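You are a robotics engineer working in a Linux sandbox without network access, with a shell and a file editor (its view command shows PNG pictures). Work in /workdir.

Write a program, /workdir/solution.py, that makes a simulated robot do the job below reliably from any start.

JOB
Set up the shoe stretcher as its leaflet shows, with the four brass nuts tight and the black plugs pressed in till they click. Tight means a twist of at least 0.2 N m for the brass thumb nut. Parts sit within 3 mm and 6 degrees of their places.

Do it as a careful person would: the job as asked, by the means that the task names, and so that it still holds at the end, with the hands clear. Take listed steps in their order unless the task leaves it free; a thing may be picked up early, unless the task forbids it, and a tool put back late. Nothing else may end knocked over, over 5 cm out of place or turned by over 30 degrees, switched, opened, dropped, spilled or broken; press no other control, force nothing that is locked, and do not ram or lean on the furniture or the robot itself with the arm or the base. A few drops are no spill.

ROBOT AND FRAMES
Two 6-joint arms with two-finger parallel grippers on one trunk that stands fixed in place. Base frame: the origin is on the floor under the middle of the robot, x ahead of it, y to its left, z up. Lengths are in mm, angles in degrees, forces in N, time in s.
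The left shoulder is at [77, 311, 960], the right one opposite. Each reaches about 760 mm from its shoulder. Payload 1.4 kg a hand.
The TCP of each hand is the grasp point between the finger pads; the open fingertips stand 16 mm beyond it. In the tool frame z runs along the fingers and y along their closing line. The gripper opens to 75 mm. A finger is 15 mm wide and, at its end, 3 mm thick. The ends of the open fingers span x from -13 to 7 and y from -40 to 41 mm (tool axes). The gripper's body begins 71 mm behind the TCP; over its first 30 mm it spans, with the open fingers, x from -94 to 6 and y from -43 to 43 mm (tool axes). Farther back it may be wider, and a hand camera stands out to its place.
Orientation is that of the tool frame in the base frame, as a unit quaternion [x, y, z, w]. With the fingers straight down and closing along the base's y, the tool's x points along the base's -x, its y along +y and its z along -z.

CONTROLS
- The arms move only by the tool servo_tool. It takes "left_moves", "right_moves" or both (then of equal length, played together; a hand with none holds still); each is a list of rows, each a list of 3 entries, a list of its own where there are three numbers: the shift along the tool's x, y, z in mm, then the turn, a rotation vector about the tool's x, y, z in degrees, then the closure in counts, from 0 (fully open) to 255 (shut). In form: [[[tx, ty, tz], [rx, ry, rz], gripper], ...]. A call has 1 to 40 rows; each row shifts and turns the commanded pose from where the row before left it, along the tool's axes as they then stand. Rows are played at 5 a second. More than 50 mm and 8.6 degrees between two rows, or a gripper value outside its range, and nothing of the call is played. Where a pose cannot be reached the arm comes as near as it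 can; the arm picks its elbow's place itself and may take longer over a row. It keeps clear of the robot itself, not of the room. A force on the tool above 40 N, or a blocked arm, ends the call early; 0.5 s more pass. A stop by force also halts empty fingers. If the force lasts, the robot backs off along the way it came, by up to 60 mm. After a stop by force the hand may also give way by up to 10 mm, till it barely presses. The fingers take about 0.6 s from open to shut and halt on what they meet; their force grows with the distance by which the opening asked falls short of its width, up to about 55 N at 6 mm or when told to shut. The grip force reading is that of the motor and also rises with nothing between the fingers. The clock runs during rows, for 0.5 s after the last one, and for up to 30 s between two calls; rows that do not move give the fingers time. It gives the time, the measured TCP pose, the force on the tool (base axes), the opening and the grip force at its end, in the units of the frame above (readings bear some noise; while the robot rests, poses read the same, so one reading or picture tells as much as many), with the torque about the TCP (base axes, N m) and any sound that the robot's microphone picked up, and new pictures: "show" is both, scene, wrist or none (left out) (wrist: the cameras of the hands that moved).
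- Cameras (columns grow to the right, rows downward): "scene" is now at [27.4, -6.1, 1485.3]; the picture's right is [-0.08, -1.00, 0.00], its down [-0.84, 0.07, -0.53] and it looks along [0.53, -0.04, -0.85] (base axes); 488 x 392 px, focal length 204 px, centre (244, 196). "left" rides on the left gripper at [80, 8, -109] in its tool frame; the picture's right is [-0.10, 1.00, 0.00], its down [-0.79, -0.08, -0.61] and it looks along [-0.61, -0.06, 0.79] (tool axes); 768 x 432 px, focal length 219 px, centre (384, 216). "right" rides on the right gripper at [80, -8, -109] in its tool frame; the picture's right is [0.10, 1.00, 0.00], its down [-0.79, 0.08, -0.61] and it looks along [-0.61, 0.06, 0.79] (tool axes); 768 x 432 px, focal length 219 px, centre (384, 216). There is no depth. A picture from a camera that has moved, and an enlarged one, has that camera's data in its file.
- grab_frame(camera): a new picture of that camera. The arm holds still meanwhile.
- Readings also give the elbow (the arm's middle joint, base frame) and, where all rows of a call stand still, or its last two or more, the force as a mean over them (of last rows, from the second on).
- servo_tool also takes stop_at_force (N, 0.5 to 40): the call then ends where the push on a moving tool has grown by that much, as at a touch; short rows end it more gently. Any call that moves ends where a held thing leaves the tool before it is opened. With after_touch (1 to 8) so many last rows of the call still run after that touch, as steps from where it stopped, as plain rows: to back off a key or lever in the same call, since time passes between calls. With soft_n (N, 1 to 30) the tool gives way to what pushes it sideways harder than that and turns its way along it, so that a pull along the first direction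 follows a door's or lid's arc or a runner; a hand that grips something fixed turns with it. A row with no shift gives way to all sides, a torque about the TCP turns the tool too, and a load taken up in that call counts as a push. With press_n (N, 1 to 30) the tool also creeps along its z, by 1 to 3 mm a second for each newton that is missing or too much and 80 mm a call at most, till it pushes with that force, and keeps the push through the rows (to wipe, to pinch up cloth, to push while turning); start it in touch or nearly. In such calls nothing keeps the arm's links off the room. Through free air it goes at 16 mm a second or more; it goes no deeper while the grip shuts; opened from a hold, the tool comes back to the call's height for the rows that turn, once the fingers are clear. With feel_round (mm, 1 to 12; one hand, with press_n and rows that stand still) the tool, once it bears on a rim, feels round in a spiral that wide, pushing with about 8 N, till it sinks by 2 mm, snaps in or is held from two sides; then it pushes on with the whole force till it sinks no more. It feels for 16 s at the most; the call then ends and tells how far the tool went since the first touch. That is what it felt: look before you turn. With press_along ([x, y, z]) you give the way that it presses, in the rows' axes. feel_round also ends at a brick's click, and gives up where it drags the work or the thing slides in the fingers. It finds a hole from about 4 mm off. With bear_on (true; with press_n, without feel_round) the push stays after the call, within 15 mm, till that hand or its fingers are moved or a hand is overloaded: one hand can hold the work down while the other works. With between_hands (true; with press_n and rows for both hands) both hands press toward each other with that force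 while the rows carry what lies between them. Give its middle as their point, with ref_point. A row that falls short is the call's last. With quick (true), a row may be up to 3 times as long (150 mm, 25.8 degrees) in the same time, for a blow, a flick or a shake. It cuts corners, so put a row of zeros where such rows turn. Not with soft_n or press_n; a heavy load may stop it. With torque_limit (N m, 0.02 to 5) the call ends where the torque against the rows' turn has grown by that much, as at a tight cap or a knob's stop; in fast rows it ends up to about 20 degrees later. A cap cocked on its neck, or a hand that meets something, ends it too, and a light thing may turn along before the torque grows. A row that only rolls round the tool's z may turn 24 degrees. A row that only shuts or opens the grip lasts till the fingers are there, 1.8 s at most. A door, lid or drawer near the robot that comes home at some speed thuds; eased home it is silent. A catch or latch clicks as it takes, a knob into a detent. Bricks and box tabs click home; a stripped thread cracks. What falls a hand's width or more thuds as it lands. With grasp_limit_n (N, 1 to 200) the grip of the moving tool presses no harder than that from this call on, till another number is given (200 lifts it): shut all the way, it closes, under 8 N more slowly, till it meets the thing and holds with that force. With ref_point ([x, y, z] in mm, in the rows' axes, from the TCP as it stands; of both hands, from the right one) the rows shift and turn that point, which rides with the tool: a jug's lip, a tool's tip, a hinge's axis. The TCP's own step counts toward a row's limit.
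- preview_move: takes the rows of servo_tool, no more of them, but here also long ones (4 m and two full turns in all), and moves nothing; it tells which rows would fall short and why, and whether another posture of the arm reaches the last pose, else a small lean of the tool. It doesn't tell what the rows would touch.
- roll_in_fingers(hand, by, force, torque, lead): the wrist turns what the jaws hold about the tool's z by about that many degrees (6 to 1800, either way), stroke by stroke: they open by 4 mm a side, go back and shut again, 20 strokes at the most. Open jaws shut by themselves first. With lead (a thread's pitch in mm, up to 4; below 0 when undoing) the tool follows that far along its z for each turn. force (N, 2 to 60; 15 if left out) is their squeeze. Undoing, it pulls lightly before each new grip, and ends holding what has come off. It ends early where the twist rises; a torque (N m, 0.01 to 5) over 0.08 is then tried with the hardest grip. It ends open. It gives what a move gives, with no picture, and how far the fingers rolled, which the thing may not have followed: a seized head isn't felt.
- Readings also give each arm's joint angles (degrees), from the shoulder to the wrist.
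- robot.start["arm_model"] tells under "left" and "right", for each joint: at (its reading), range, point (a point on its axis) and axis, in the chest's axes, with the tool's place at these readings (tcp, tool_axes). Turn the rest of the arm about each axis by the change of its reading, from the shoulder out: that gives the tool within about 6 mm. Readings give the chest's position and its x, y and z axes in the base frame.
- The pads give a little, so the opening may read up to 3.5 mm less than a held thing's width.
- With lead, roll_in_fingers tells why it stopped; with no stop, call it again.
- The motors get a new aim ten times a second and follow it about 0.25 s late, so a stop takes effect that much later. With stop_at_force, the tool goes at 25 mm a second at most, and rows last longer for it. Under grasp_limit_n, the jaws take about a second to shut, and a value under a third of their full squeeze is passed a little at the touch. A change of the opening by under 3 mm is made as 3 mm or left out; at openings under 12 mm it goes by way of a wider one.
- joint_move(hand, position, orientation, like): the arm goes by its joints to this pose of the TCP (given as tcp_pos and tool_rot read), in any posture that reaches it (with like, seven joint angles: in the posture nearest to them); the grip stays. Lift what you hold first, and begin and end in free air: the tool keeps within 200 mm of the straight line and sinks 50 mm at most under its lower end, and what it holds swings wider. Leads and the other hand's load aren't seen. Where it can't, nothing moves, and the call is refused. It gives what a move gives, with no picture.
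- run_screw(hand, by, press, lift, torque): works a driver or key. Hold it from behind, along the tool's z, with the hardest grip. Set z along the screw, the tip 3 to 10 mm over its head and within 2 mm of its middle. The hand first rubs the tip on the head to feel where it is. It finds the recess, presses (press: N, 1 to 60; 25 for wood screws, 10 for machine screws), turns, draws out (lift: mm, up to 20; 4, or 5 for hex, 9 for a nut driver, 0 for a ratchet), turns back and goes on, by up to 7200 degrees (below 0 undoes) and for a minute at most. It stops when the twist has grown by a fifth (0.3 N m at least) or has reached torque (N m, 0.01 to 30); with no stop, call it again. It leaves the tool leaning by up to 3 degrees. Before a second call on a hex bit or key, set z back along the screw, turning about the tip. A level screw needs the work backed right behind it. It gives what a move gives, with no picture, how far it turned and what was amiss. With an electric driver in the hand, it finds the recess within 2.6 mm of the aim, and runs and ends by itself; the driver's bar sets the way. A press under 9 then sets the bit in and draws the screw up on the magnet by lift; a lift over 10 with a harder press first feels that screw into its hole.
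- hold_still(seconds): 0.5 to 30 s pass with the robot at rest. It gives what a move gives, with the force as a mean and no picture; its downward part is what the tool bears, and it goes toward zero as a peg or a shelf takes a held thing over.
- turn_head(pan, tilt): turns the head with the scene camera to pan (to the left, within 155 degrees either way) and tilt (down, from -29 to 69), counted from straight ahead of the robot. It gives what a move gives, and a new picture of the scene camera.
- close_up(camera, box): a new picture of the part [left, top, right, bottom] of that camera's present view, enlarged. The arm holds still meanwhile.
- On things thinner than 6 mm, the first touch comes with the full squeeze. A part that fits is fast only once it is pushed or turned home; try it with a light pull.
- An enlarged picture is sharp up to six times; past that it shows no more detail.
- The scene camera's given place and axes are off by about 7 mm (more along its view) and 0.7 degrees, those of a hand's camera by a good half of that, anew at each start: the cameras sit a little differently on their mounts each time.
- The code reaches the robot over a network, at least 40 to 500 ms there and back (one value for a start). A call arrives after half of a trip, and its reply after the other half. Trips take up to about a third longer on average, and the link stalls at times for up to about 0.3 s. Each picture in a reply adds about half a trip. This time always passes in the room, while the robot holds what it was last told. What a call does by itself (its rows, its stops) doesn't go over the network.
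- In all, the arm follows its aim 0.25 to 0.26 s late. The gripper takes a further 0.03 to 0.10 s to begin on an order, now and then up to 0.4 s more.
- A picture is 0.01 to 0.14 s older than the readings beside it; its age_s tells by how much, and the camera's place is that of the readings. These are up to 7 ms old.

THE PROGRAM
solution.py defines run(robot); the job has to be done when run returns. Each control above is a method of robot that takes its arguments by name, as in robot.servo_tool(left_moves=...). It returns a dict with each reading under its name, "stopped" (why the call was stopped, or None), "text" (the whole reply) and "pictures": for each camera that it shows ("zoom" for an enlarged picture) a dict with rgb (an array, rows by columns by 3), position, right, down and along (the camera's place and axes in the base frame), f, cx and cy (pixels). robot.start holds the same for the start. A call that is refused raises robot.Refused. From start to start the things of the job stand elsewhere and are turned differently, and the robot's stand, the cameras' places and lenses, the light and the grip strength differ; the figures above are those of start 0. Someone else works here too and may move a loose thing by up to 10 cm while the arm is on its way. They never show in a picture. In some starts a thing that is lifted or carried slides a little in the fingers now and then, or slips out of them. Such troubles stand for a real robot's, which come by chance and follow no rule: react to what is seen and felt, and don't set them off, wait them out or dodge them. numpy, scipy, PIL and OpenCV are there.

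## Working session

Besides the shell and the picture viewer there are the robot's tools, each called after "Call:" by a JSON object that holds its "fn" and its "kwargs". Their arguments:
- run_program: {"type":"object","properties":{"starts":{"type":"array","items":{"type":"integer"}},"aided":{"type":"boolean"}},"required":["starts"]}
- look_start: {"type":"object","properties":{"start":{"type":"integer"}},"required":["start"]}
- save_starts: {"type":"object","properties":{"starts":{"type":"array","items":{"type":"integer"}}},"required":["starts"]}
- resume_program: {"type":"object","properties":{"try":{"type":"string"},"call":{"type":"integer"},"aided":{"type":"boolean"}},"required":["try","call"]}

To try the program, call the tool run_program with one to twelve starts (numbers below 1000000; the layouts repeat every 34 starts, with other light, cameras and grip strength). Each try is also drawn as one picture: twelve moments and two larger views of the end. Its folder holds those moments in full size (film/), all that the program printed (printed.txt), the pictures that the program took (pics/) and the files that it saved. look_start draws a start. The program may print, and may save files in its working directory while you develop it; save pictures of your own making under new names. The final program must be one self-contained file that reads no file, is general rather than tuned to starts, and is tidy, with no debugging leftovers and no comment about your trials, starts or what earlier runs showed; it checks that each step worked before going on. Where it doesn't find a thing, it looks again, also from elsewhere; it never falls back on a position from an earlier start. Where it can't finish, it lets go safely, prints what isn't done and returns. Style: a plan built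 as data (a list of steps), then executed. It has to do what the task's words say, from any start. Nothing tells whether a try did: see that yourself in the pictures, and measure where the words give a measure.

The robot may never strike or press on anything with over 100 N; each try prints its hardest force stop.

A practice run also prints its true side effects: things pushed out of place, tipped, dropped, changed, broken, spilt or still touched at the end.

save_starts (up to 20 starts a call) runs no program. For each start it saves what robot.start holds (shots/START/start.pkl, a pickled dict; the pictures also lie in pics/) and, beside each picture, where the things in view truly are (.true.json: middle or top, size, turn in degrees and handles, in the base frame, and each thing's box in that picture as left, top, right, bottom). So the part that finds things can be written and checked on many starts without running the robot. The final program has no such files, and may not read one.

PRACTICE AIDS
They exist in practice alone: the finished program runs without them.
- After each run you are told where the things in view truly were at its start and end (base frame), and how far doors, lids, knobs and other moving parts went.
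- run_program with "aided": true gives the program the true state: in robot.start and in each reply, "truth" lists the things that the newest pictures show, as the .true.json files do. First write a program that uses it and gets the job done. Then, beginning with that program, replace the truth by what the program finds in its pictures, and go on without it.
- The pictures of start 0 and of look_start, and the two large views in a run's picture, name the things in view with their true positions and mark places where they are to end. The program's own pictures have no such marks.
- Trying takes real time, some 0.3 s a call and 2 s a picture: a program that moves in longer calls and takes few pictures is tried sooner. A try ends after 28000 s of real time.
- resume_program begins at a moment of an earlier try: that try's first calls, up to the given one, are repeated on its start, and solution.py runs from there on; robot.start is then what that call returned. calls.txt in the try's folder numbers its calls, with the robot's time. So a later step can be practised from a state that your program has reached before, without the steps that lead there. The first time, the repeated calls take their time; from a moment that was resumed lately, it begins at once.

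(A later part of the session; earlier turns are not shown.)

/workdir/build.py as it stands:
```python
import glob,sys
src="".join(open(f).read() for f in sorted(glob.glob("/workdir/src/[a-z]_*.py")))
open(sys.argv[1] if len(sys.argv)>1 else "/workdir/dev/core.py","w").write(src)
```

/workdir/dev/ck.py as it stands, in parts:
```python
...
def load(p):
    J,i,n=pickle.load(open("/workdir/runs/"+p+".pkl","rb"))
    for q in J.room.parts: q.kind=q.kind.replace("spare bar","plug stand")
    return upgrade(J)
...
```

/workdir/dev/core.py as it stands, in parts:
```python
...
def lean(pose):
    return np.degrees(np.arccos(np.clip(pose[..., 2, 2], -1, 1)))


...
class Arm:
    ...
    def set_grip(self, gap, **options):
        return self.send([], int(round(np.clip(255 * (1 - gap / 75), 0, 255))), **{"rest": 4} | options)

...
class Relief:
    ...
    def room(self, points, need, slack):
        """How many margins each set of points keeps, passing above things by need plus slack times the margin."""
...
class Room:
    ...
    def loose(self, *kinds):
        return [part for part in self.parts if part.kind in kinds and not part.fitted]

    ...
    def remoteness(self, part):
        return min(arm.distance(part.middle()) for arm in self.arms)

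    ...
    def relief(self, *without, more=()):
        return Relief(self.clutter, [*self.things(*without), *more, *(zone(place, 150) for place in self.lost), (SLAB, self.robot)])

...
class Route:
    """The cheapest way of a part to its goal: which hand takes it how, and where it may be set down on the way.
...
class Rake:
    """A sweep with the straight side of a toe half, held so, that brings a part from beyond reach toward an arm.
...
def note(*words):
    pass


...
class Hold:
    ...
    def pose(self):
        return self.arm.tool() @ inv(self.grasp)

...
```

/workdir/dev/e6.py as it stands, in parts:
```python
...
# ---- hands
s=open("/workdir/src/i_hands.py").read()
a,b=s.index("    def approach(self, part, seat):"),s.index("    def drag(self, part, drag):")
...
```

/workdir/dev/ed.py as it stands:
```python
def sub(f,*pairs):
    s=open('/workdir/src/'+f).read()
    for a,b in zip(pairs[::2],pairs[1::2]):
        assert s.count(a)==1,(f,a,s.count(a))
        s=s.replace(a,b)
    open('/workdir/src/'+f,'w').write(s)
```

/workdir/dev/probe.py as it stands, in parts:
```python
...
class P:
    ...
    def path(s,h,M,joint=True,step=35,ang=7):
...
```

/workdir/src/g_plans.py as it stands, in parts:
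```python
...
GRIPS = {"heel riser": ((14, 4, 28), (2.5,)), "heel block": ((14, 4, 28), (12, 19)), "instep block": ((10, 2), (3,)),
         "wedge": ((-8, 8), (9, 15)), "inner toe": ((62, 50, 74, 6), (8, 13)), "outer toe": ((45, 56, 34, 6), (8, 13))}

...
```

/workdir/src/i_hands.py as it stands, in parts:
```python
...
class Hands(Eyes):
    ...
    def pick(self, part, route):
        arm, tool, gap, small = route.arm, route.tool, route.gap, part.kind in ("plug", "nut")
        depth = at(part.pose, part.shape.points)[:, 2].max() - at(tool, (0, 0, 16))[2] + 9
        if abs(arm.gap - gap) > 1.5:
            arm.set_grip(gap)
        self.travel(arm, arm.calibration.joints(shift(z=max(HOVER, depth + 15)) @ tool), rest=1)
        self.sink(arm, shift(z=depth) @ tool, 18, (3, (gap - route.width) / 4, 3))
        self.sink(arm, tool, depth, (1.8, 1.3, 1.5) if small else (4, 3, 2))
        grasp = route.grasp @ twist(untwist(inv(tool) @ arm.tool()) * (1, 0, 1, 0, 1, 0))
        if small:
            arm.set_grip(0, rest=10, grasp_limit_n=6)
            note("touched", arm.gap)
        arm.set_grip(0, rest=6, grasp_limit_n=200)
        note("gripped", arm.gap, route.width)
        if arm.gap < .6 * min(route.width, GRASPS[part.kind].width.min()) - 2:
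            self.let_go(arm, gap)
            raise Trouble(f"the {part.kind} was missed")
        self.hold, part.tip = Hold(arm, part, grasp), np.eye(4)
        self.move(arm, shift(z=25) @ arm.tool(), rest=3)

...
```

```bash
cd /workdir && cat src/f_room.py; cat dev/lab.py dev/stub.py release.py; cat dev/ck.py
```

```text
# ---------------------------------------------------------------- the room

AREA = (-400, -620), (460, 640)
# The part of the table in which things are looked for, in the robot's base frame.
SEARCHED = box((175, 830), (-540, 580), (740,))
# The slab that the robot's trunk stands on, in the robot's base frame.
SLAB_FRONT, SLAB_TOP = 162., 858.
SLAB = Shape([Solid(box((-200, SLAB_FRONT + 2), (-430, 430), (797, SLAB_TOP + 2)), step=100)])


def find_slab(view, camera, robot):
    """Corrects the robot's pose in the world by the slab's front edge, where that stands out against the table."""
    xs, ys = np.arange(-24, 24.5, .5), np.arange(-420, 421, 20.)
    points = at(inv(camera) @ robot, box(SLAB_FRONT + xs, ys, (SLAB_TOP,))).reshape(len(xs), len(ys), 3)
    light = np.log(view.sample(view.pixels(points)).sum(-1) + 20)
    steps = light[2:] - light[:-2]
    clear = steps.max(0) > .35
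    if clear.mean() < .5:
        return robot @ shift(6)
    slope, offset = stats.theilslopes(xs[1:-1][steps.argmax(0)][clear], ys[clear], method="joint")[:2]
    return robot @ shift(offset) @ turn("z", -np.degrees(slope))


def table_plan(view, camera):
    return Plan(view, camera, *AREA, TABLE, [(SLAB, inv(view.given) @ shift(24))])


def survey_table(plan, known):
    """Where the table is, and how tall the unknown things on it can be at most."""
    smooth = cv2.GaussianBlur(np.log(plan.rgb + 8), (0, 0), .6)
    rough = cv2.morphologyEx(smooth, cv2.MORPH_GRADIENT, disc(2)).max(-1)
    plain = plan.valid & (rough < .035 + 2 * np.percentile(rough[plan.valid], 25)) & (plan.colourless > .5)
    own = np.max([polygon(plain.shape, plan.cells(at(pose, solid.points)))
                  for shape, pose in known for solid in shape.solids], 0)
    own = cv2.dilate(own, disc(10)) > 0
    labels = ndimage.label(cv2.morphologyEx(np.uint8(plain | own), cv2.MORPH_OPEN, disc(12)) > own)[0]
    touches = np.bincount(labels[cv2.dilate(np.uint8(own), disc(4)) > 0], minlength=labels.max() + 1)
    touches[0] = 0
    table = polygon(plain.shape, np.argwhere((touches > .12 * touches.sum())[labels]))
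    bare = ndimage.binary_dilation((touches > 10)[labels], iterations=15, mask=plain | own)
    strange = 1 - cv2.dilate(np.uint8(bare | own), disc(2))
    standing = cv2.morphologyEx(strange * plan.valid, cv2.MORPH_OPEN, disc(4)) & cv2.erode(table, disc(10))
    heights, eye = np.full(plain.shape, TABLE, np.float32), ((plan.eye[:2] - plan.low) / CELL)[::-1]
    for z in np.arange(TABLE + 6, 250, 6):
        heights[standing > 0] = z
        k = (plan.eye[2] - TABLE) / (plan.eye[2] - z)
        standing &= cv2.warpAffine(strange, np.c_[k * np.eye(2), (1 - k) * eye], plain.shape[::-1],
                                   flags=cv2.INTER_NEAREST | cv2.WARP_INVERSE_MAP, borderValue=1)
    return table > 0, heights


class Relief:
    """The heights of everything on the table, widened by each of several margins."""

    MARGINS = np.array([0, 1, 2, 3, 4, 6, 8, 11, 15])

    def __init__(self, clutter, things):
        self.heights = cv2.resize(np.int16(10 * clutter), None, fx=CELL, fy=CELL, interpolation=cv2.INTER_NEAREST)
        for shape, pose in things:
            for solid in shape.solids:
                points = at(pose, solid.points)
                cells = points[:, :2] - AREA[0]
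                low = np.clip(cells.min(0) - 1, 0, self.heights.shape).astype(int)
                patch = self.heights[low[0]:int(max(cells[:, 0].max(), 0)) + 2, low[1]:int(max(cells[:, 1].max(), 0)) + 2]
                if patch.size:
                    np.maximum(patch, int(10 * points[:, 2].max()), out=patch, where=polygon(patch.shape, cells - low) > 0)
        layer, layers = self.heights, []
        for margin in range(self.MARGINS[-1] + 1):
            layers += [layer] * (margin in self.MARGINS)
            layer = cv2.dilate(layer, cv2.getStructuringElement((cv2.MORPH_CROSS, cv2.MORPH_RECT)[margin % 2], (3, 3)))
        self.layers = np.stack(layers, -1).reshape(-1, len(layers))

    def cells(self, points):
        i, j = np.moveaxis(np.clip(points[..., :2] - AREA[0] + .5, 0, np.subtract(self.heights.shape, 1)).astype(int), -1, 0)
        return i * self.heights.shape[1] + j

    def room(self, points, need, slack):
        """How many margins each set of points keeps, passing above things by need plus slack times the margin."""
        cells, spare = self.cells(points), 10 * (points[..., 2] - need)
        slack = 10 * np.broadcast_to(slack, spare.shape)
        close = np.nonzero(self.layers[cells, -1] + slack * self.MARGINS[-1] > spare)
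        kept = np.full(spare.shape, len(self.MARGINS))
        kept[close] = (self.layers[cells[close]] + slack[close][:, None] * self.MARGINS <= spare[close][:, None]).sum(1)
        return kept.min(-1)


FINGER = np.vstack([np.vstack([piece, Solid(piece, step=step).samples]) for piece, step in zip(finger(1, 0), (5, 12, 16))])
FINGER = FINGER[np.unique(np.round(FINGER / 2.5), axis=0, return_index=True)[1]]
FINGER = FINGER[FINGER[:, 2] > -57]


def finger_points(gaps):
    return np.concatenate([(FINGER + np.multiply.outer(gaps, (0, .5, 0))[..., None, :]) * (1, side, 1) for side in (1, -1)], -2)


def hand_points(arm):
    """Points on the palm, the camera and the wrist, in the tool's frame."""
    camera = arm.calibration.mount @ shift(z=-11)
    return np.vstack([box(np.linspace(-94, 6.5, 8), np.linspace(-42, 42, 7), (-56,)),
                      box((-94, 6.5), np.linspace(-42, 42, 7), (-86,)),
                      at(camera, box(*[(-13, 0, 13)] * 3)), np.linspace((10, 0, -114), camera[:3, 3] - (15, 0, 0), 6),
                      lathe([(30, -110), (30, -140)], -44, n=8), ball(42, (-44, 0, -166))])


def body_points(arm, frames):
    """Points on the hand without its fingers, and on the forearm."""
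    return np.concatenate([at(frames[6], hand_points(arm)), at(frames[3], box((-90, -55), (-32, 0, 32), (35, 75, 115))),
                           at(frames[2], lathe([(42, z) for z in (130, 190, 245, 275)], -ELBOW_OFFSET, n=8))], -2)


def body_room(arm, relief, frames):
    """How many margins the hand keeps without its fingers; the posts are thin enough to need a test of their own."""
    tops = at(inv(frames[6]), [pin for pin in PINS if pin[2] == POST_TOP])
    palm = (np.abs(tops - PALM.mean(0)) - np.ptp(PALM, axis=0) / 2 - (4, 4, 2)).max(-1).min(-1)
    return np.minimum(relief.room(body_points(arm, frames), 3, 1), np.searchsorted(Relief.MARGINS, palm))


def own_room(arm, q, gap):
    """How many margins the hand keeps from the slab and the shoulder by the readings alone, which the robot goes by."""
    frames = links(arm.sign, q)
    x, _, z = np.moveaxis(np.concatenate([body_points(arm, frames), at(frames[6], finger_points(gap))], -2), -1, 0)
    hand = at(inv(frames[0]) @ frames[6], hand_points(arm))
    shoulder = np.maximum(np.hypot(hand[..., 0], hand[..., 1]) - 62, hand[..., 2] - 70).min(-1)
    return np.searchsorted(Relief.MARGINS, np.minimum(np.maximum(x - SLAB_FRONT, z - SLAB_TOP).min(-1), shoulder) - 1)


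def zone(place, radius):
    """A round patch of the table, as high as the tallest part, to be kept clear of."""
    return Shape([Solid(lathe([(radius, TABLE), (radius, TABLE + 36)]), step=100)]), shift(*place[:2])


class Room:
    """What is known of the table and the things on it; robot is the pose of the robot's base frame, plan the newest overview.

    Bare is where the table has ever been seen free of unknown things; upset are the kinds of part that may have fallen."""

    def __init__(self, robot, arms, plan):
        self.robot, self.arms, self.plan = robot, arms, plan
        self.table = self.clutter = None
        self.bare = np.zeros(plan.valid.shape, bool)
        self.parts, self.lost, self.denied, self.upset = [], [], [], set()

    def bounds(self):
        corners = at(self.robot, SEARCHED)[:, :2]
        return np.maximum(corners.min(0), (-360, -520)), np.minimum(corners.max(0), (440, 520))

    def loose(self, *kinds):
        return [part for part in self.parts if part.kind in kinds and not part.fitted]

    def fitted(self, kind, seat):
        return min((part for part in self.parts if part.kind == kind and part.fitted),
                   key=lambda part: np.linalg.norm(part.pose[:3, 3] - seat[:3, 3]))

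    def remoteness(self, part):
        return min(arm.distance(part.middle()) for arm in self.arms)

    def lose(self, part):
        """Forgets where a part is, and keeps the hands over the place where it may be."""
        self.parts.remove(part)
        self.denied.append(part.middle())
        self.lost.append(part.middle())
        self.upset.add(part.kind)

    def things(self, *without):
        return [(PLATE, np.eye(4)), (FITTINGS, np.eye(4))] + [(part.shape, part.pose) for part in self.parts if part not in without]

    def survey(self):
        self.table, self.clutter = survey_table(self.plan, self.things())
        self.bare |= self.table & (self.clutter <= TABLE)

    def cells(self, points):
        return tuple(np.moveaxis(np.clip((points[..., :2] - AREA[0]) / CELL, 0, np.subtract(self.bare.shape, 1)).astype(int), -1, 0))

    def newcomers(self):
        """The places of unknown things that stand where the table was bare, the largest first."""
        labels, count = ndimage.label(ndimage.binary_opening(self.bare & (self.clutter > TABLE), disc(6)))
        spots = sorted((np.argwhere(labels == label + 1) for label in range(count)), key=len, reverse=True)
        return [AREA[0] + CELL * cells.mean(0) for cells in spots[:3]]

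    def relief(self, *without, more=()):
        return Relief(self.clutter, [*self.things(*without), *more, *(zone(place, 150) for place in self.lost), (SLAB, self.robot)])

    def support(self, *without):
        """A test of whether a newly found part lies clear of the known ones and has something to rest on."""
        def test(part):
            points = at(part.pose, np.vstack([SURFACES[part.kind], part.shape.centre]))
            over = points[:, 2] - relief.heights.ravel()[relief.cells(points)] / 10
            return (over[-1] > 0 and over.min() < 5 and (self.bare[self.cells(part.middle())] or not part.tumbled())
                    and not any(part.overlaps(other) for other in self.parts if other not in without))

        relief = Relief(np.full(self.plan.valid.shape, TABLE), self.things(*without))
        return test

    def inside(self, points):
        """How far points lie inside the table's edge."""
        depth = ndimage.distance_transform_edt(self.table) - ndimage.distance_transform_edt(~self.table)
        return CELL * depth[self.cells(points)]

    def free_spots(self, relief, radius, count, reach=560):
        """Places on the table with this much space round them, for each arm in turn, the most spacious first."""
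        free = self.table & (relief.heights[::int(CELL), ::int(CELL)] <= 10 * TABLE)
        space, spots = CELL * ndimage.distance_transform_edt(free), []
        x, y = np.meshgrid(*(np.arange(a, b, CELL) for a, b in zip(*AREA)), indexing="ij")
        for reached in [np.hypot(x - arm.shoulder()[0], y - arm.shoulder()[1]) < reach for arm in self.arms] * count:
            k = np.unravel_index((space * reached).argmax(), space.shape)
            if space[k] * reached[k] > radius and len(spots) < count:
                spots.append((x[k], y[k]))
                space[np.hypot(x - x[k], y - y[k]) < 45] = 0
        return spots

    def stops(self, relief, kind):
        """Poses in which a part could be laid down."""
        spots = self.free_spots(relief, 14 + min(SHAPES[kind].radius, 34), 10 if kind == "nut" else 30, 640 if "toe" in kind else 560)
        stops = np.array([resting(kind, x, y, yaw) for x, y in spots
                          for yaw in range(0, 360, 360 if kind == "nut" else 20)]).reshape(-1, 4, 4)
        return stops[relief.room(at(stops, SURFACES[kind]), -.5, 0) >= 7]
"""dev harness: overlays, logs, checkpoints"""
import os
os.environ.setdefault("OMP_NUM_THREADS","1"); os.environ.setdefault("OPENBLAS_NUM_THREADS","1")
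import core as K, numpy as np, cv2, pickle, copy, time, traceback
from core import *
np.set_printoptions(precision=1,suppress=True,linewidth=220)
N=[0]; LOG=[]; OV={"on":True}
def note(*w): print(N[0],*[("%.2f"%x if isinstance(x,float) else x) for x in w],file=open("notes.txt","a"))
K.note=note
_call=K.Link.call
KNOWN=("left_","right_","chest","head","right joints","left joints","text","stopped","pictures","clock","stops so far")
def call(s,control,**kw):
    r=_call(s,control,**kw); N[0]+=1
    LOG.append({k:v for k,v in r.items() if k!="pictures"}|dict(n=N[0],call=control,kw=kw,cmd={h:a.command.copy() for h,a in s.arms.items()},q={h:a.q for h,a in s.arms.items()}))
    if r.get("stopped"): note("   !",control,r["stopped"])
    x={k:v for k,v in r.items() if not k.startswith(KNOWN) and not(isinstance(v,str) and v=="" and (k=="taken" or "f, cx" in k))}
    if x: note("   +",x)
    return r
K.Link.call=call
_track=K.track
def track(view,shape,guess,doubt,cover=(),*a,**k):
    f=_track(view,shape,guess,doubt,cover,*a,**k)
    kind=[k_ for k_,v in SHAPES.items() if v is shape]
    if kind and kind[0] in OV.get("dump",()) and view.size[0]<1000:
        os.makedirs("views",exist_ok=True); v=copy.copy(view); v.rgb=v.rgb.astype(np.float16); pickle.dump((kind[0],v,f.pose,cover[:1],f.share),open(f"views/{N[0]:04d}.pkl","wb"))
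    if not OV["on"] or view.size[0]>1000: return f
    if OV.get("view") is not view: OV.update(view=view,im=np.uint8(np.clip(view.rgb[...,::-1]/255,0,1)**.7*255).copy(),n=N[0])
    im=OV["im"]
    for pose,col in ((guess,(0,0,255)),(f.pose,(0,255,0))):
        for u in view.pixels(at(pose,visible_edges(view,shape,pose,cover)[1])).round().astype(int): im[u[1]:u[1]+(2 if col[1] else 1),u[0]:u[0]+(2 if col[1] else 1)]=col
    os.makedirs("ov",exist_ok=True); cv2.putText(im,str(OV["n"]),(3,16),0,.6,(255,0,255),2); cv2.imwrite(f"ov/{OV['n']:04d}.jpg",im,[1,88]); return f
K.track=track
def save(): pickle.dump(LOG,open("log.pkl","wb"))
def keep(name,job,extra=None):
    for l in job.link.lenses.values(): l.rgb=None
    r=job.link.robot; job.link.robot=None; os.makedirs("ck",exist_ok=True); pickle.dump((job,extra,N[0]),open(f"ck/{name}.pkl","wb")); job.link.robot=r; note("CHECKPOINT",name)
def back(path,robot):
    job,extra,N[0]=pickle.load(open("/workdir/runs/"+path+".pkl","rb")); job.link.robot=robot; return job,extra
def upgrade(J):
    """bring an older checkpoint up to date"""
    for a in J.arms:
        if not hasattr(a,"shunned"): a.shunned=[]
        c=a.calibration
        if not hasattr(c,"tie"):
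            k=Calibration(c.sign,c.base); k.views,k.finger_views=c.views,c.finger_views; [k.solve() for _ in range(4)]; a.calibration=k
    if not hasattr(J.room,"bare"): J.room.bare=J.room.table&(J.room.clutter<=TABLE); J.room.upset=set()
    for p in J.room.parts:
        p.kind=p.kind.replace("spare bar","plug stand")
        if not hasattr(p,"ambiguous"): p.ambiguous=p.kind=="plug"
    return J
def txt():
    r=LOG[-1]; note("     TEXT",[l for l in r["text"].split("\n") if l.split(":")[0] not in r])
def go(robot,ck=None,first=0,last=99):
    """run the plan from a checkpoint, keeping one after every step"""
    try:
        if ck:
            J,i=back(ck,robot); J.__class__=Job; upgrade(J); first=first or i+1
        else: J=Job(robot)
        for i,step in list(enumerate(PLAN))[first:last+1]:
            t=time.process_time(); ok=J.do(step); note("STEP",i,step.title,ok,"clock %.0f cpu %.0f"%(max([l.get("clock",0) for l in LOG[-9:]]+[0]),time.process_time()-t))
            if not ok: print("FAILED",i,step.title); break
            keep(f"s{i}",J,i)
        else: print("DONE")
        J.withdraw()
    except Exception: traceback.print_exc(file=__import__("sys").stdout)
    save()
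def auto(robot,cases):
    """cases: (run, step of checkpoint, last step); picks the one whose moment this is"""
    def gap(c):
        L=pickle.load(open(f"/workdir/runs/{c[0]}/log.pkl","rb")); n=[int(l.split()[0]) for l in open(f"/workdir/runs/{c[0]}/notes.txt") if l.strip().endswith(f"CHECKPOINT s{c[1]}")][0]
        r=[x for x in L if x["n"]<=n and "left_tcp_pos" in x][-1]
        return abs(r["clock"]-robot.start.get("clock",0))
    c=min(cases,key=gap); print("case",c,gap(c)); go(robot,f"{c[0]}/ck/s{c[1]}",last=c[2])
import sys; sys.path.insert(0,"/workdir/dev")
from lab import *
def run(robot):
    go(robot)
"""dev only: writes the self-contained solution.py from src/, without the note() statements"""
import ast,glob,re,sys,subprocess
src="".join(open(f).read() for f in sorted(glob.glob("/workdir/src/[a-z]_*.py")))
lines=src.split("\n"); drop=set()
for n in ast.walk(ast.parse(src)):
    if isinstance(n,ast.Expr) and isinstance(n.value,ast.Call) and getattr(n.value.func,"id","")=="note": drop|=set(range(n.lineno-1,n.end_lineno))
    if isinstance(n,ast.FunctionDef) and n.name=="note": drop|=set(range(n.lineno-1,n.end_lineno+2))
out="\n".join(l for i,l in enumerate(lines) if i not in drop)
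ast.parse(out); assert not re.search(r"\bnote\(",out)
open(sys.argv[1] if len(sys.argv)>1 else "/workdir/solution.py","w").write(out); print(len(out.split("\n")),"lines")
from lab import *
import lab,sys
K.note=print
def load(p):
    J,i,n=pickle.load(open("/workdir/runs/"+p+".pkl","rb"))
    for q in J.room.parts: q.kind=q.kind.replace("spare bar","plug stand")
    return upgrade(J)
def near(J,x,y): return min(J.room.parts,key=lambda p:np.linalg.norm(at(inv(J.room.robot),p.middle())[:2]-(x,y)))
def relmap(J,p,f="/workdir/v/m.png",r=220):
    room=J.room; rel=room.relief()
    H=np.clip((rel.heights/10+17)*4,0,255).astype(np.uint8); im=cv2.applyColorMap(H,cv2.COLORMAP_TURBO)
    T=cv2.resize(np.uint8(room.table),None,fx=2,fy=2,interpolation=0); im[(T==0)&(H==0)]=128
    c=(p.middle()[:2]-AREA[0]).astype(int); im=cv2.copyMakeBorder(im,r,r,r,r,0)[c[0]:c[0]+2*r,c[1]:c[1]+2*r].copy(); cv2.circle(im,(r,r),30,(255,255,255))
    return im[::-1,::-1]
```

```bash
cd /workdir && cat src/b_shapes.py
```

```text
# ---------------------------------------------------------------- the kit
# The world frame is the base plate's: origin in the middle of its top, x away from the robot.
# A wooden or metal part has its origin at the foot of its rear hole and x toward its toe.

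TABLE = -17.
PIN_HOLE, PLUG_HOLE = 4.45, 3.35
STRETCHER = 66.
HEEL_POST, INSTEP_POST, POST_TOP = -108., -8., 62.
DOWEL_TOP, PIN_TOP = 38.6, 16.6
INNER_PIN, OUTER_PIN = (-3., 39.), (-3., 95.)


def block(stuff, outline, height, slopes, rounding, holes, side=1):
    """A prism whose top falls off from given x on and whose upper edge is rounded."""
    def top(x):
        return height - sum(slope * np.maximum(0, x - start) for start, slope in slopes) + 0 * x

    rim = np.array(outline, float)
    ahead = unit(np.roll(rim, -1, 0) - rim)
    behind = np.roll(ahead, 1, 0)
    out = (ahead + behind)[:, ::-1] * (-1, 1) / (1 + (ahead * behind).sum(1))[:, None]
    out /= np.maximum(1, np.linalg.norm(out, axis=1, keepdims=True) / 1.5)
    layers = [np.c_[rim, 0 * rim[:, 0]]]
    for inset, drop in ((0, 1), (.3, .3), (1, 0)) if rounding[0] > 1 else ((0, 1), (1, 0)):
        ring = rim - inset * rounding[0] * out
        layers.append(np.c_[ring, top(ring[:, 0]) - drop * rounding[1]])
    return Shape([Solid(np.vstack(layers) * (1, side, 1), stuff)], [(x, side * y, r) for x, y, r in holes], top)


def bevelled(shape, start, slope):
    """A block with its top cut off by a plane that falls from x = start on."""
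    def top(x):
        return shape.top(x) - slope * np.maximum(0, x - start)

    points = shape.points
    over = points[:, 2] - shape.top(start) + slope * (points[:, 0] - start)
    above, below = over > 0, over <= 0
    part = over[above, None] / (over[above, None] - over[below])
    cut = points[above, None] + part[..., None] * (points[below] - points[above, None])
    return Shape([Solid(np.vstack([points[below], cut.reshape(-1, 3)]), shape.solids[0].stuff)], shape.holes, top)


def mirrored(half):
    return half + [(x, -y) for x, y in half[::-1] if y]


def outer_toe(side):
    outline = [(-17.3, 2), (-14.2, 11.8), (.1, 14.2), (21, 17.5), (35.5, 18.8), (50.2, 18.4), (66.5, 16),
               (78.2, 12.9), (89.9, 8.7), (100.5, 3.7), (110.8, -2.3), (123.1, -12), (129.4, -22),
               (128.6, -26.8), (101.2, -27.4), (74.4, -26.8), (59.8, -25.3), (47.1, -23.3), (19.4, -18.4),
               (-.8, -13.8), (-13.3, -7.6)]
    holes = [(0, 0, PIN_HOLE), (95, -11, PIN_HOLE), (59.3, 0, PLUG_HOLE)]
    return block("wood", outline, 26, [(70, .08), (104, .12)], (4.6, 3.1), holes, side)


def inner_toe(side):
    outline = [(-17.2, 1), (-14.5, 6.8), (-1.1, 12.1), (19.1, 17), (46.2, 21.3), (62.7, 23.6), (75.9, 24.2),
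               (100, 24.5), (123.1, 24), (135.2, 22.7), (136.2, 7.7), (128.2, -3), (117, -9.4), (106, -13.7),
               (92.6, -15.9), (79.8, -17), (69, -17.2), (54.5, -17.3), (37.8, -16.5), (9.3, -12.9), (-14.6, -9)]
    holes = [(0, 0, PIN_HOLE), (101, 5, PIN_HOLE), (67.2, .7, PLUG_HOLE)]
    return block("wood", outline, 26, [(76, .09), (92, .1)], (3.7, 2.8), holes, side)


HEEL = mirrored([(-26.1, 0), (-25.1, 9.6), (-22.3, 17), (-17.1, 22.8), (-9.4, 26.3), (0, 28.2), (11, 29),
                 (28.6, 28.9), (42.7, 28.3), (45.5, 16), (46, 0)])
INSTEP = mirrored([(-18.3, 0), (-17.5, 11.5), (-14.3, 20.9), (-8.8, 26.8), (-1.5, 29.2), (12, 28.9), (21.8, 28.1),
                   (34.9, 24.3), (42.1, 18.1), (45.6, 8.4), (46.1, 0)])
HEEL_HOLES = [(0, 0, PIN_HOLE), (24, 0, PIN_HOLE)]
INSTEP_HOLES = [(0, 0, PIN_HOLE), (22, 0, PIN_HOLE)]

SHAPES = {
    "heel riser": block("blue", HEEL, 12, [], (.5, .5), HEEL_HOLES),
    "heel block": block("wood", HEEL, 34, [], (7.7, 6.8), HEEL_HOLES),
    "instep block": bevelled(block("brown", INSTEP, 20, [], (8, 5.5), INSTEP_HOLES), 14.9, .29),
    "wedge": block("grey", mirrored([(-12.1, 13.6), (31.1, 6.6)]), 26, [], (.6, .7), INSTEP_HOLES),
    "plug stand": block("grey", mirrored([(-17.3, 12), (-16.1, 14.8), (-13.3, 16), (63.3, 16), (66.1, 14.8), (67.3, 12)]),
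                       17, [], (.6, .7), [(0, 0, 3.6), (50, 0, 3.6)]),
    "left inner toe": inner_toe(1),
    "right inner toe": inner_toe(-1),
    "left outer toe": outer_toe(1),
    "right outer toe": outer_toe(-1),
    # The plug's origin is under its head, the nut's in its lower face.
    "plug": Shape([Solid(lathe([(9.08, 0), (9.08, 7.8), (7.15, 11.25), (3.3, 12.75), (.5, 13)]), "black", 1.5),
                   Solid(lathe([(3, 0), (3, -8), (1.9, -9.1)], n=12), "black", 1.5)]),
    "nut": Shape([Solid(lathe([(13.5, 4.4), (13.5, 13.3), (12.8, 14)]), "brass", 1.5),
                  Solid(lathe([(8.2, 0), (8.2, 4.9)]), "brass", 1.5)], [(0, 0, 4.25)], lambda x: 14 + 0 * x),
}

NEEDED = [kind for kind in SHAPES if kind != "plug stand"]

PINS = [(x, side * y, top) for side in (1, -1) for x, y, top in (
    (HEEL_POST, STRETCHER, POST_TOP), (HEEL_POST + 24, STRETCHER, DOWEL_TOP),
    (INSTEP_POST, STRETCHER, POST_TOP), (INSTEP_POST + 22, STRETCHER, DOWEL_TOP),
    (*INNER_PIN, PIN_TOP), (98, 44, PIN_TOP), (*OUTER_PIN, PIN_TOP), (92, 84, PIN_TOP))]


def base_plate():
    slab = [lathe([(15, TABLE), (15, -.7), (14.3, 0)], x, y, 16) for x in (-135, 135) for y in (-110, 110)]
    tips = [lathe([(4, top - 15)] * (top == POST_TOP) + [(3.9, top - 1.55), (3.1, top)], x, y, 16)
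            for x, y, top in PINS]
    return Shape([Solid(np.vstack(slab), "red", 4)] + [Solid(tip, "steel") for tip in tips])


PLATE = base_plate()
FITTINGS = Shape([Solid(lathe([(4, 0), (4, top)], x, y, 8)) for x, y, top in PINS]
                 + [Solid(box((-58, -26), (y - 6, y + 6), (0, 12))) for y in (STRETCHER, -STRETCHER)]
                 + [Solid(lathe([(6, 0), (6, 4)], x, 0, 8)) for x in (-135, 135)])


def finger(side, gap):
    """The tip, the root and the rear wing of a finger, from sections (z, x from, x to, inside, outside)."""
    pieces = ([(16, -2.8, 5, .5, 2.2), (14.8, -4.9, 6, .1, 2.8), (4, -14.4, 6, 0, 5.3), (-13, -29.8, 5.9, .8, 7.9)],
              [(-13, -29.8, 5.9, .8, 7.9), (-33, -49, 6, 1.8, 16), (-55, -70, 6, 3, 24), (-66, -70, 6, 3, 24)],
              [(-42, -66, -50, 2, 19), (-52, -94, -50, 3, 24), (-66, -94, -50, 3, 24)])
    return [np.vstack([box((a, b), side * (gap / 2 + np.array([inside, outside])), (z,))
                       for z, a, b, inside, outside in piece]) for piece in pieces]


PALM = box((-94, 6.5), (-42, 42), (-56, -86))


def hand_shape(gap):
    return Shape([Solid(piece) for side in (1, -1) for piece in finger(side, gap)] + [Solid(PALM)])


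def fingers_shape(gap):
    return Shape([Solid(piece, "black") for side in (1, -1) for piece in finger(side, gap)[:2]])
```

```bash
cd /workdir && grep -l raked runs/*/notes.txt; for f in $(grep -l raked runs/*/notes.txt); do echo == $f; grep -n -E "raked|TROUBLE|gripped|route .*toe" $f | awk -F: '$1<420' | head -24; done
```

```text
runs/065_start35/notes.txt
runs/068_start35/notes.txt
runs/069_start35/notes.txt
runs/070_start59/notes.txt
runs/073_start69/notes.txt
== runs/065_start35/notes.txt
32:94 TROUBLE rake in what lies out of reach the hand did not get to its place
59:126 gripped 66.20 68.34
93:169 gripped 0.00 27.20
94:171 TROUBLE rake in what lies out of reach the wedge was missed
97:173 route right outer toe right 12.16 None True
101:178 route right outer toe right 12.16 None True
104:182 gripped 28.80 39.96
110:187 TROUBLE rake in what lies out of reach stopped in row 5 (right hand): the held thing left the tool; the commanded pose is now the measured one
114:205 route right outer toe right 12.56 None True
117:208 route right outer toe right 10.42 [-24.1  -6.5   0. ] None
122:217 route right outer toe right 12.16 None True
125:220 route right outer toe right 12.16 None True
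129:226 gripped 0.00 39.96
130:228 TROUBLE rake in what lies out of reach the right outer toe was missed
141:242 gripped 56.90 71.07
145:249 route right outer toe right 10.55 [ 0. 25.  0.] None
153:256 route right outer toe right 11.76 [-24.1  -6.5   0. ] None
156:259 route right outer toe right 11.71 [-24.1  -6.5   0. ] None
161:267 route right outer toe right 10.38 [25.  0.  0.] None
164:271 route right outer toe right 10.57 [25.  0.  0.] None
169:279 route right outer toe right 11.89 [-24.1  -6.5   0. ] None
172:283 route right outer toe right 11.74 [-24.1  -6.5   0. ] None
177:291 route right outer toe right 10.76 [25.  0.  0.] None
180:295 route right outer toe right 10.74 [25.  0.  0.] None
== runs/068_start35/notes.txt
10:62 gripped 58.30 60.09
28:87 gripped 62.60 64.40
47:111 TROUBLE rake in what lies out of reach the wedge is not seen where it was
51:128 route right outer toe right 18.24 None True
54:131 route right outer toe right 18.24 None True
57:135 gripped 32.60 40.25
66:143 route right outer toe right 18.71 None True
69:146 route right outer toe right 18.71 None True
72:150 gripped 32.90 40.25
78:155 raked None [ 7.1 -9.3 -2.6] [-2.8  0.2  1.3]
== runs/069_start35/notes.txt
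25:87 gripped 66.20 68.34
34:100 gripped 58.80 71.07
38:107 route right outer toe right 18.25 None True
41:110 route right outer toe right 18.25 None True
44:114 gripped 32.40 40.25
50:120 raked None [ 4.5 -8.5 -3. ] [-5.  -0.3  1.3]
60:131 route right outer toe right 18.24 None True
63:134 route right outer toe right 18.24 None True
66:138 gripped 32.40 40.25
74:148 raked None [  7.6 -10.1  -2.3] [-1.8 -0.5  1.1]
91:168 gripped 56.20 58.00
113:188 gripped 56.40 58.00
137:212 gripped 41.80 43.20
171:250 gripped 45.80 47.51
184:263 gripped 25.40 27.20
== runs/070_start59/notes.txt
9:61 gripped 57.00 58.40
12:66 route left outer toe left 22.08 None True
16:69 route left outer toe left 22.08 None True
20:73 gripped 41.00 42.52
27:79 route left outer toe left 18.91 None True
30:82 route left outer toe left 18.91 None True
33:87 gripped 32.00 40.25
39:93 raked None [-0.3  8.2 -2.9] [-7.  -1.5  1.5]
55:110 gripped 57.00 58.00
86:144 gripped 57.00 58.00
99:157 gripped 57.00 58.00
127:188 gripped 25.60 27.20
147:205 route left outer toe left 2.23 None True
150:208 route left outer toe left 2.12 None True
154:214 gripped 41.00 42.52
167:234 gripped 25.30 30.69
180:248 gripped 41.90 43.20
== runs/073_start69/notes.txt
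33:60 gripped 0.00 60.09
34:62 TROUBLE rake in what lies out of reach the heel block was missed
51:79 gripped 0.00 62.19
52:81 TROUBLE rake in what lies out of reach the heel block was missed
71:101 gripped 0.00 62.19
72:103 TROUBLE rake in what lies out of reach the heel block was missed
90:123 gripped 71.20 72.10
109:151 gripped 62.40 64.40
112:157 route right outer toe right 18.84 None True
115:160 route right outer toe right 18.84 None True
118:164 gripped 26.40 40.25
124:170 raked [ 5.5 -9.7 -0.9] [-8.1 -0.2  1.9]
137:184 route right outer toe right 18.62 None True
140:187 route right outer toe right 18.62 None True
144:191 gripped 0.00 40.25
145:193 TROUBLE rake in what lies out of reach the right outer toe was missed
149:196 TROUBLE rake in what lies out of reach the plug is not seen where it was
162:251 gripped 56.00 58.00
186:274 gripped 56.40 58.00
210:298 gripped 42.00 43.20
246:335 TROUBLE fit the spreader wedge (right stretcher) the wedge is not seen where it was
283:426 gripped 0.00 46.30
284:428 TROUBLE fit the spreader wedge (right stretcher) the wedge was missed
293:435 TROUBLE fit the spreader wedge (right stretcher) the wedge is not seen where it was
```

```bash
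cd /workdir/dev && cat > rk.py <<'E'
from ck import *
import sys
for p in sys.argv[1:]:
    J=load(p); room=J.room
    for part in room.loose(*NEEDED):
        if room.remoteness(part)>REACH-15:
            print(p,part.kind,"remote %.0f"%room.remoteness(part))
            for toe in room.loose(*(k for k in NEEDED if "toe" in k)):
                G=GRASPS[toe.kind]; gs=G.pose[G.firm]; cs=G.cost[G.firm]
                xs=np.round(at(gs,[BITE])[:,0,0])
                for x in np.unique(xs):
                    k=np.flatnonzero(xs==x); g=k[(at(gs[k],[(0,0,-100)])[:,0]@(-1,0,.1)).argmax()]
                    r=Rake(room,part,toe,gs[g])
                    if np.isfinite(r.cost):
                        R=Route(room,room.relief(toe,*r.met),toe,r.path[0])
                        print("   ",toe.kind,x,"lean %.0f"%lean(gs[g]),"rake %.1f"%r.cost,"n",len(r.path),"way",r.way,"met",[m.kind for m in r.met],"route %.1f"%R.cost,"x",at(R.grasp,BITE)[0].round(), "lean %.0f"%lean(R.grasp))
E
python3 rk.py 073_start69/ck/s3 070_start59/ck/s3 069_start35/ck/s3 2>&1 | tail -60; ls ../runs/070_start59/ck ../runs/069_start35/ck | head -20
```

```text
073_start69/ck/s3 plug remote 763
    right outer toe 6.0 lean 125 rake 24.5 n 27 way [-47.6 120.    0. ] met ['heel block', 'instep block', 'wedge'] route 18.6 x 6.0 lean 125
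    right outer toe 34.0 lean 125 rake 26.9 n 36 way [-34.2 170.4   0. ] met ['heel block', 'instep block', 'wedge'] route 6.6 x 34.0 lean 125
    right outer toe 45.0 lean 125 rake 30.4 n 36 way [  7.4 174.8   0. ] met ['heel block', 'instep block', 'wedge'] route 5.9 x 34.0 lean 125
    left inner toe 6.0 lean 125 rake 19.7 n 25 way [-47.1 109.6   0. ] met ['heel block', 'instep block'] route 36.3 x 59.0 lean 152
    left inner toe 50.0 lean 125 rake 28.5 n 36 way [-15.1 173.5   0. ] met ['heel block', 'instep block', 'wedge'] route 25.7 x 59.0 lean 152
073_start69/ck/s3 wedge remote 733
    right outer toe 6.0 lean 125 rake 15.2 n 10 way [-23.6  38.3   0. ] met ['heel block', 'instep block'] route 18.9 x 6.0 lean 125
    right outer toe 34.0 lean 125 rake 15.3 n 15 way [-29.4  63.4   0. ] met ['heel block', 'instep block'] route 5.5 x 34.0 lean 125
    left outer toe 6.0 lean 125 rake 36.7 n 11 way [-13.6 -47.9   0. ] met ['instep block', 'right outer toe', 'heel riser', 'right inner toe'] route 22.7 x 45.0 lean 140
    left outer toe 34.0 lean 125 rake 25.0 n 14 way [-13.9 -63.3   0. ] met ['instep block', 'right outer toe', 'right inner toe'] route 17.2 x 45.0 lean 160
    left outer toe 45.0 lean 125 rake 21.7 n 18 way [-12.1 -83.9   0. ] met ['instep block', 'right outer toe', 'right inner toe'] route 15.9 x 45.0 lean 160
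    left outer toe 56.0 lean 125 rake 25.1 n 30 way [ -14.9 -143.8    0. ] met ['instep block', 'right outer toe', 'right inner toe'] route 8.9 x 45.0 lean 160
    left inner toe 6.0 lean 125 rake 15.4 n 10 way [-24.9  37.5   0. ] met ['heel block', 'instep block'] route 37.0 x 59.0 lean 152
    right inner toe 6.0 lean 125 rake 28.6 n 10 way [-13.5 -42.8   0. ] met ['instep block', 'heel riser'] route 24.6 x 74.0 lean 140
    right inner toe 50.0 lean 125 rake 18.6 n 15 way [-12.9 -68.7   0. ] met ['instep block', 'right outer toe'] route 16.2 x 74.0 lean 140
    right inner toe 62.0 lean 125 rake 18.3 n 20 way [-12.8 -94.    0. ] met ['instep block', 'right outer toe'] route 12.1 x 74.0 lean 140
Traceback (most recent call last):
  File "/workdir/dev/rk.py", line 4, in <module>
    J=load(p); room=J.room
  File "/workdir/dev/ck.py", line 5, in load
    J,i,n=pickle.load(open("/workdir/runs/"+p+".pkl","rb"))
                      ~~~~^^^^^^^^^^^^^^^^^^^^^^^^^^^^^^^^
FileNotFoundError: [Errno 2] No such file or directory: '/workdir/runs/070_start59/ck/s3.pkl'
../runs/069_start35/ck:
s4.pkl
s5.pkl
s6.pkl
s7.pkl
s8.pkl

../runs/070_start59/ck:
s4.pkl
s5.pkl
s6.pkl
s7.pkl
s8.pkl
```

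```bash
cd /workdir && python3 - <<'E'
import sys; sys.path.insert(0,"dev")
from ed import sub
sub("src/g_plans.py",'"inner toe": ((62, 50, 74, 6), (8, 13)), "outer toe": ((45, 56, 34, 6), (8, 13))}','"inner toe": ((62, 50, 74, 20), (8, 13)), "outer toe": ((45, 56, 34, 18), (8, 13))}')
sub("src/i_hands.py",'''        if small:
            arm.set_grip(0, rest=10, grasp_limit_n=6)
            note("touched", arm.gap)
''','''        arm.set_grip(0, rest=10, grasp_limit_n=6)
        note("touched", arm.gap)
''')
E
python3 build.py; cd dev; ls ../runs | grep -E "start(25|59|1|35|69)$"; python3 rk.py 073_start69/ck/s3 $(ls ../runs/*_start59/ck/s3.pkl | tail -1 | sed 's#../runs/##; s#.pkl##') 2>&1 | tail -60
```

```text
002_start1
025_start1
050_start1
051_start1
055_start1
056_start25
058_start25
059_start25
060_start1
060_start25
060_start59
062_start35
063_start35
064_start35
065_start35
066_start35
067_start35
068_start35
069_start35
070_start59
073_start69
074_start69
075_start69
073_start69/ck/s3 plug remote 763
    right outer toe 6.0 lean 125 rake 24.5 n 27 way [-47.6 120.    0. ] met ['heel block', 'instep block', 'wedge'] route 18.6 x 6.0 lean 125
    right outer toe 34.0 lean 125 rake 26.9 n 36 way [-34.2 170.4   0. ] met ['heel block', 'instep block', 'wedge'] route 6.6 x 34.0 lean 125
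    right outer toe 45.0 lean 125 rake 30.4 n 36 way [  7.4 174.8   0. ] met ['heel block', 'instep block', 'wedge'] route 5.9 x 34.0 lean 125
    left inner toe 6.0 lean 125 rake 19.7 n 25 way [-47.1 109.6   0. ] met ['heel block', 'instep block'] route 36.3 x 59.0 lean 152
    left inner toe 50.0 lean 125 rake 28.5 n 36 way [-15.1 173.5   0. ] met ['heel block', 'instep block', 'wedge'] route 25.7 x 59.0 lean 152
073_start69/ck/s3 wedge remote 733
    right outer toe 6.0 lean 125 rake 15.2 n 10 way [-23.6  38.3   0. ] met ['heel block', 'instep block'] route 18.9 x 6.0 lean 125
    right outer toe 34.0 lean 125 rake 15.3 n 15 way [-29.4  63.4   0. ] met ['heel block', 'instep block'] route 5.5 x 34.0 lean 125
    left outer toe 6.0 lean 125 rake 36.7 n 11 way [-13.6 -47.9   0. ] met ['instep block', 'right outer toe', 'heel riser', 'right inner toe'] route 22.7 x 45.0 lean 140
    left outer toe 34.0 lean 125 rake 25.0 n 14 way [-13.9 -63.3   0. ] met ['instep block', 'right outer toe', 'right inner toe'] route 17.2 x 45.0 lean 160
    left outer toe 45.0 lean 125 rake 21.7 n 18 way [-12.1 -83.9   0. ] met ['instep block', 'right outer toe', 'right inner toe'] route 15.9 x 45.0 lean 160
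    left outer toe 56.0 lean 125 rake 25.1 n 30 way [ -14.9 -143.8    0. ] met ['instep block', 'right outer toe', 'right inner toe'] route 8.9 x 45.0 lean 160
    left inner toe 6.0 lean 125 rake 15.4 n 10 way [-24.9  37.5   0. ] met ['heel block', 'instep block'] route 37.0 x 59.0 lean 152
    right inner toe 6.0 lean 125 rake 28.6 n 10 way [-13.5 -42.8   0. ] met ['instep block', 'heel riser'] route 24.6 x 74.0 lean 140
    right inner toe 50.0 lean 125 rake 18.6 n 15 way [-12.9 -68.7   0. ] met ['instep block', 'right outer toe'] route 16.2 x 74.0 lean 140
    right inner toe 62.0 lean 125 rake 18.3 n 20 way [-12.8 -94.    0. ] met ['instep block', 'right outer toe'] route 12.1 x 74.0 lean 140
060_start59/ck/s3 wedge remote 733
    left outer toe 6.0 lean 125 rake 11.6 n 10 way [-16.7 -41.7   0. ] met ['instep block'] route 22.3 x 45.0 lean 160
    right inner toe 6.0 lean 125 rake 14.2 n 9 way [-15.4 -36.9   0. ] met ['instep block', 'left outer toe'] route 20.8 x 74.0 lean 135Traceback (most recent call last):
  File "<stdin>", line 3, in <module>
  File "/workdir/dev/ed.py", line 2, in sub
    s=open('/workdir/src/'+f).read()
      ~~~~^^^^^^^^^^^^^^^^^^^
FileNotFoundError: [Errno 2] No such file or directory: '/workdir/src/src/g_plans.py'
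```

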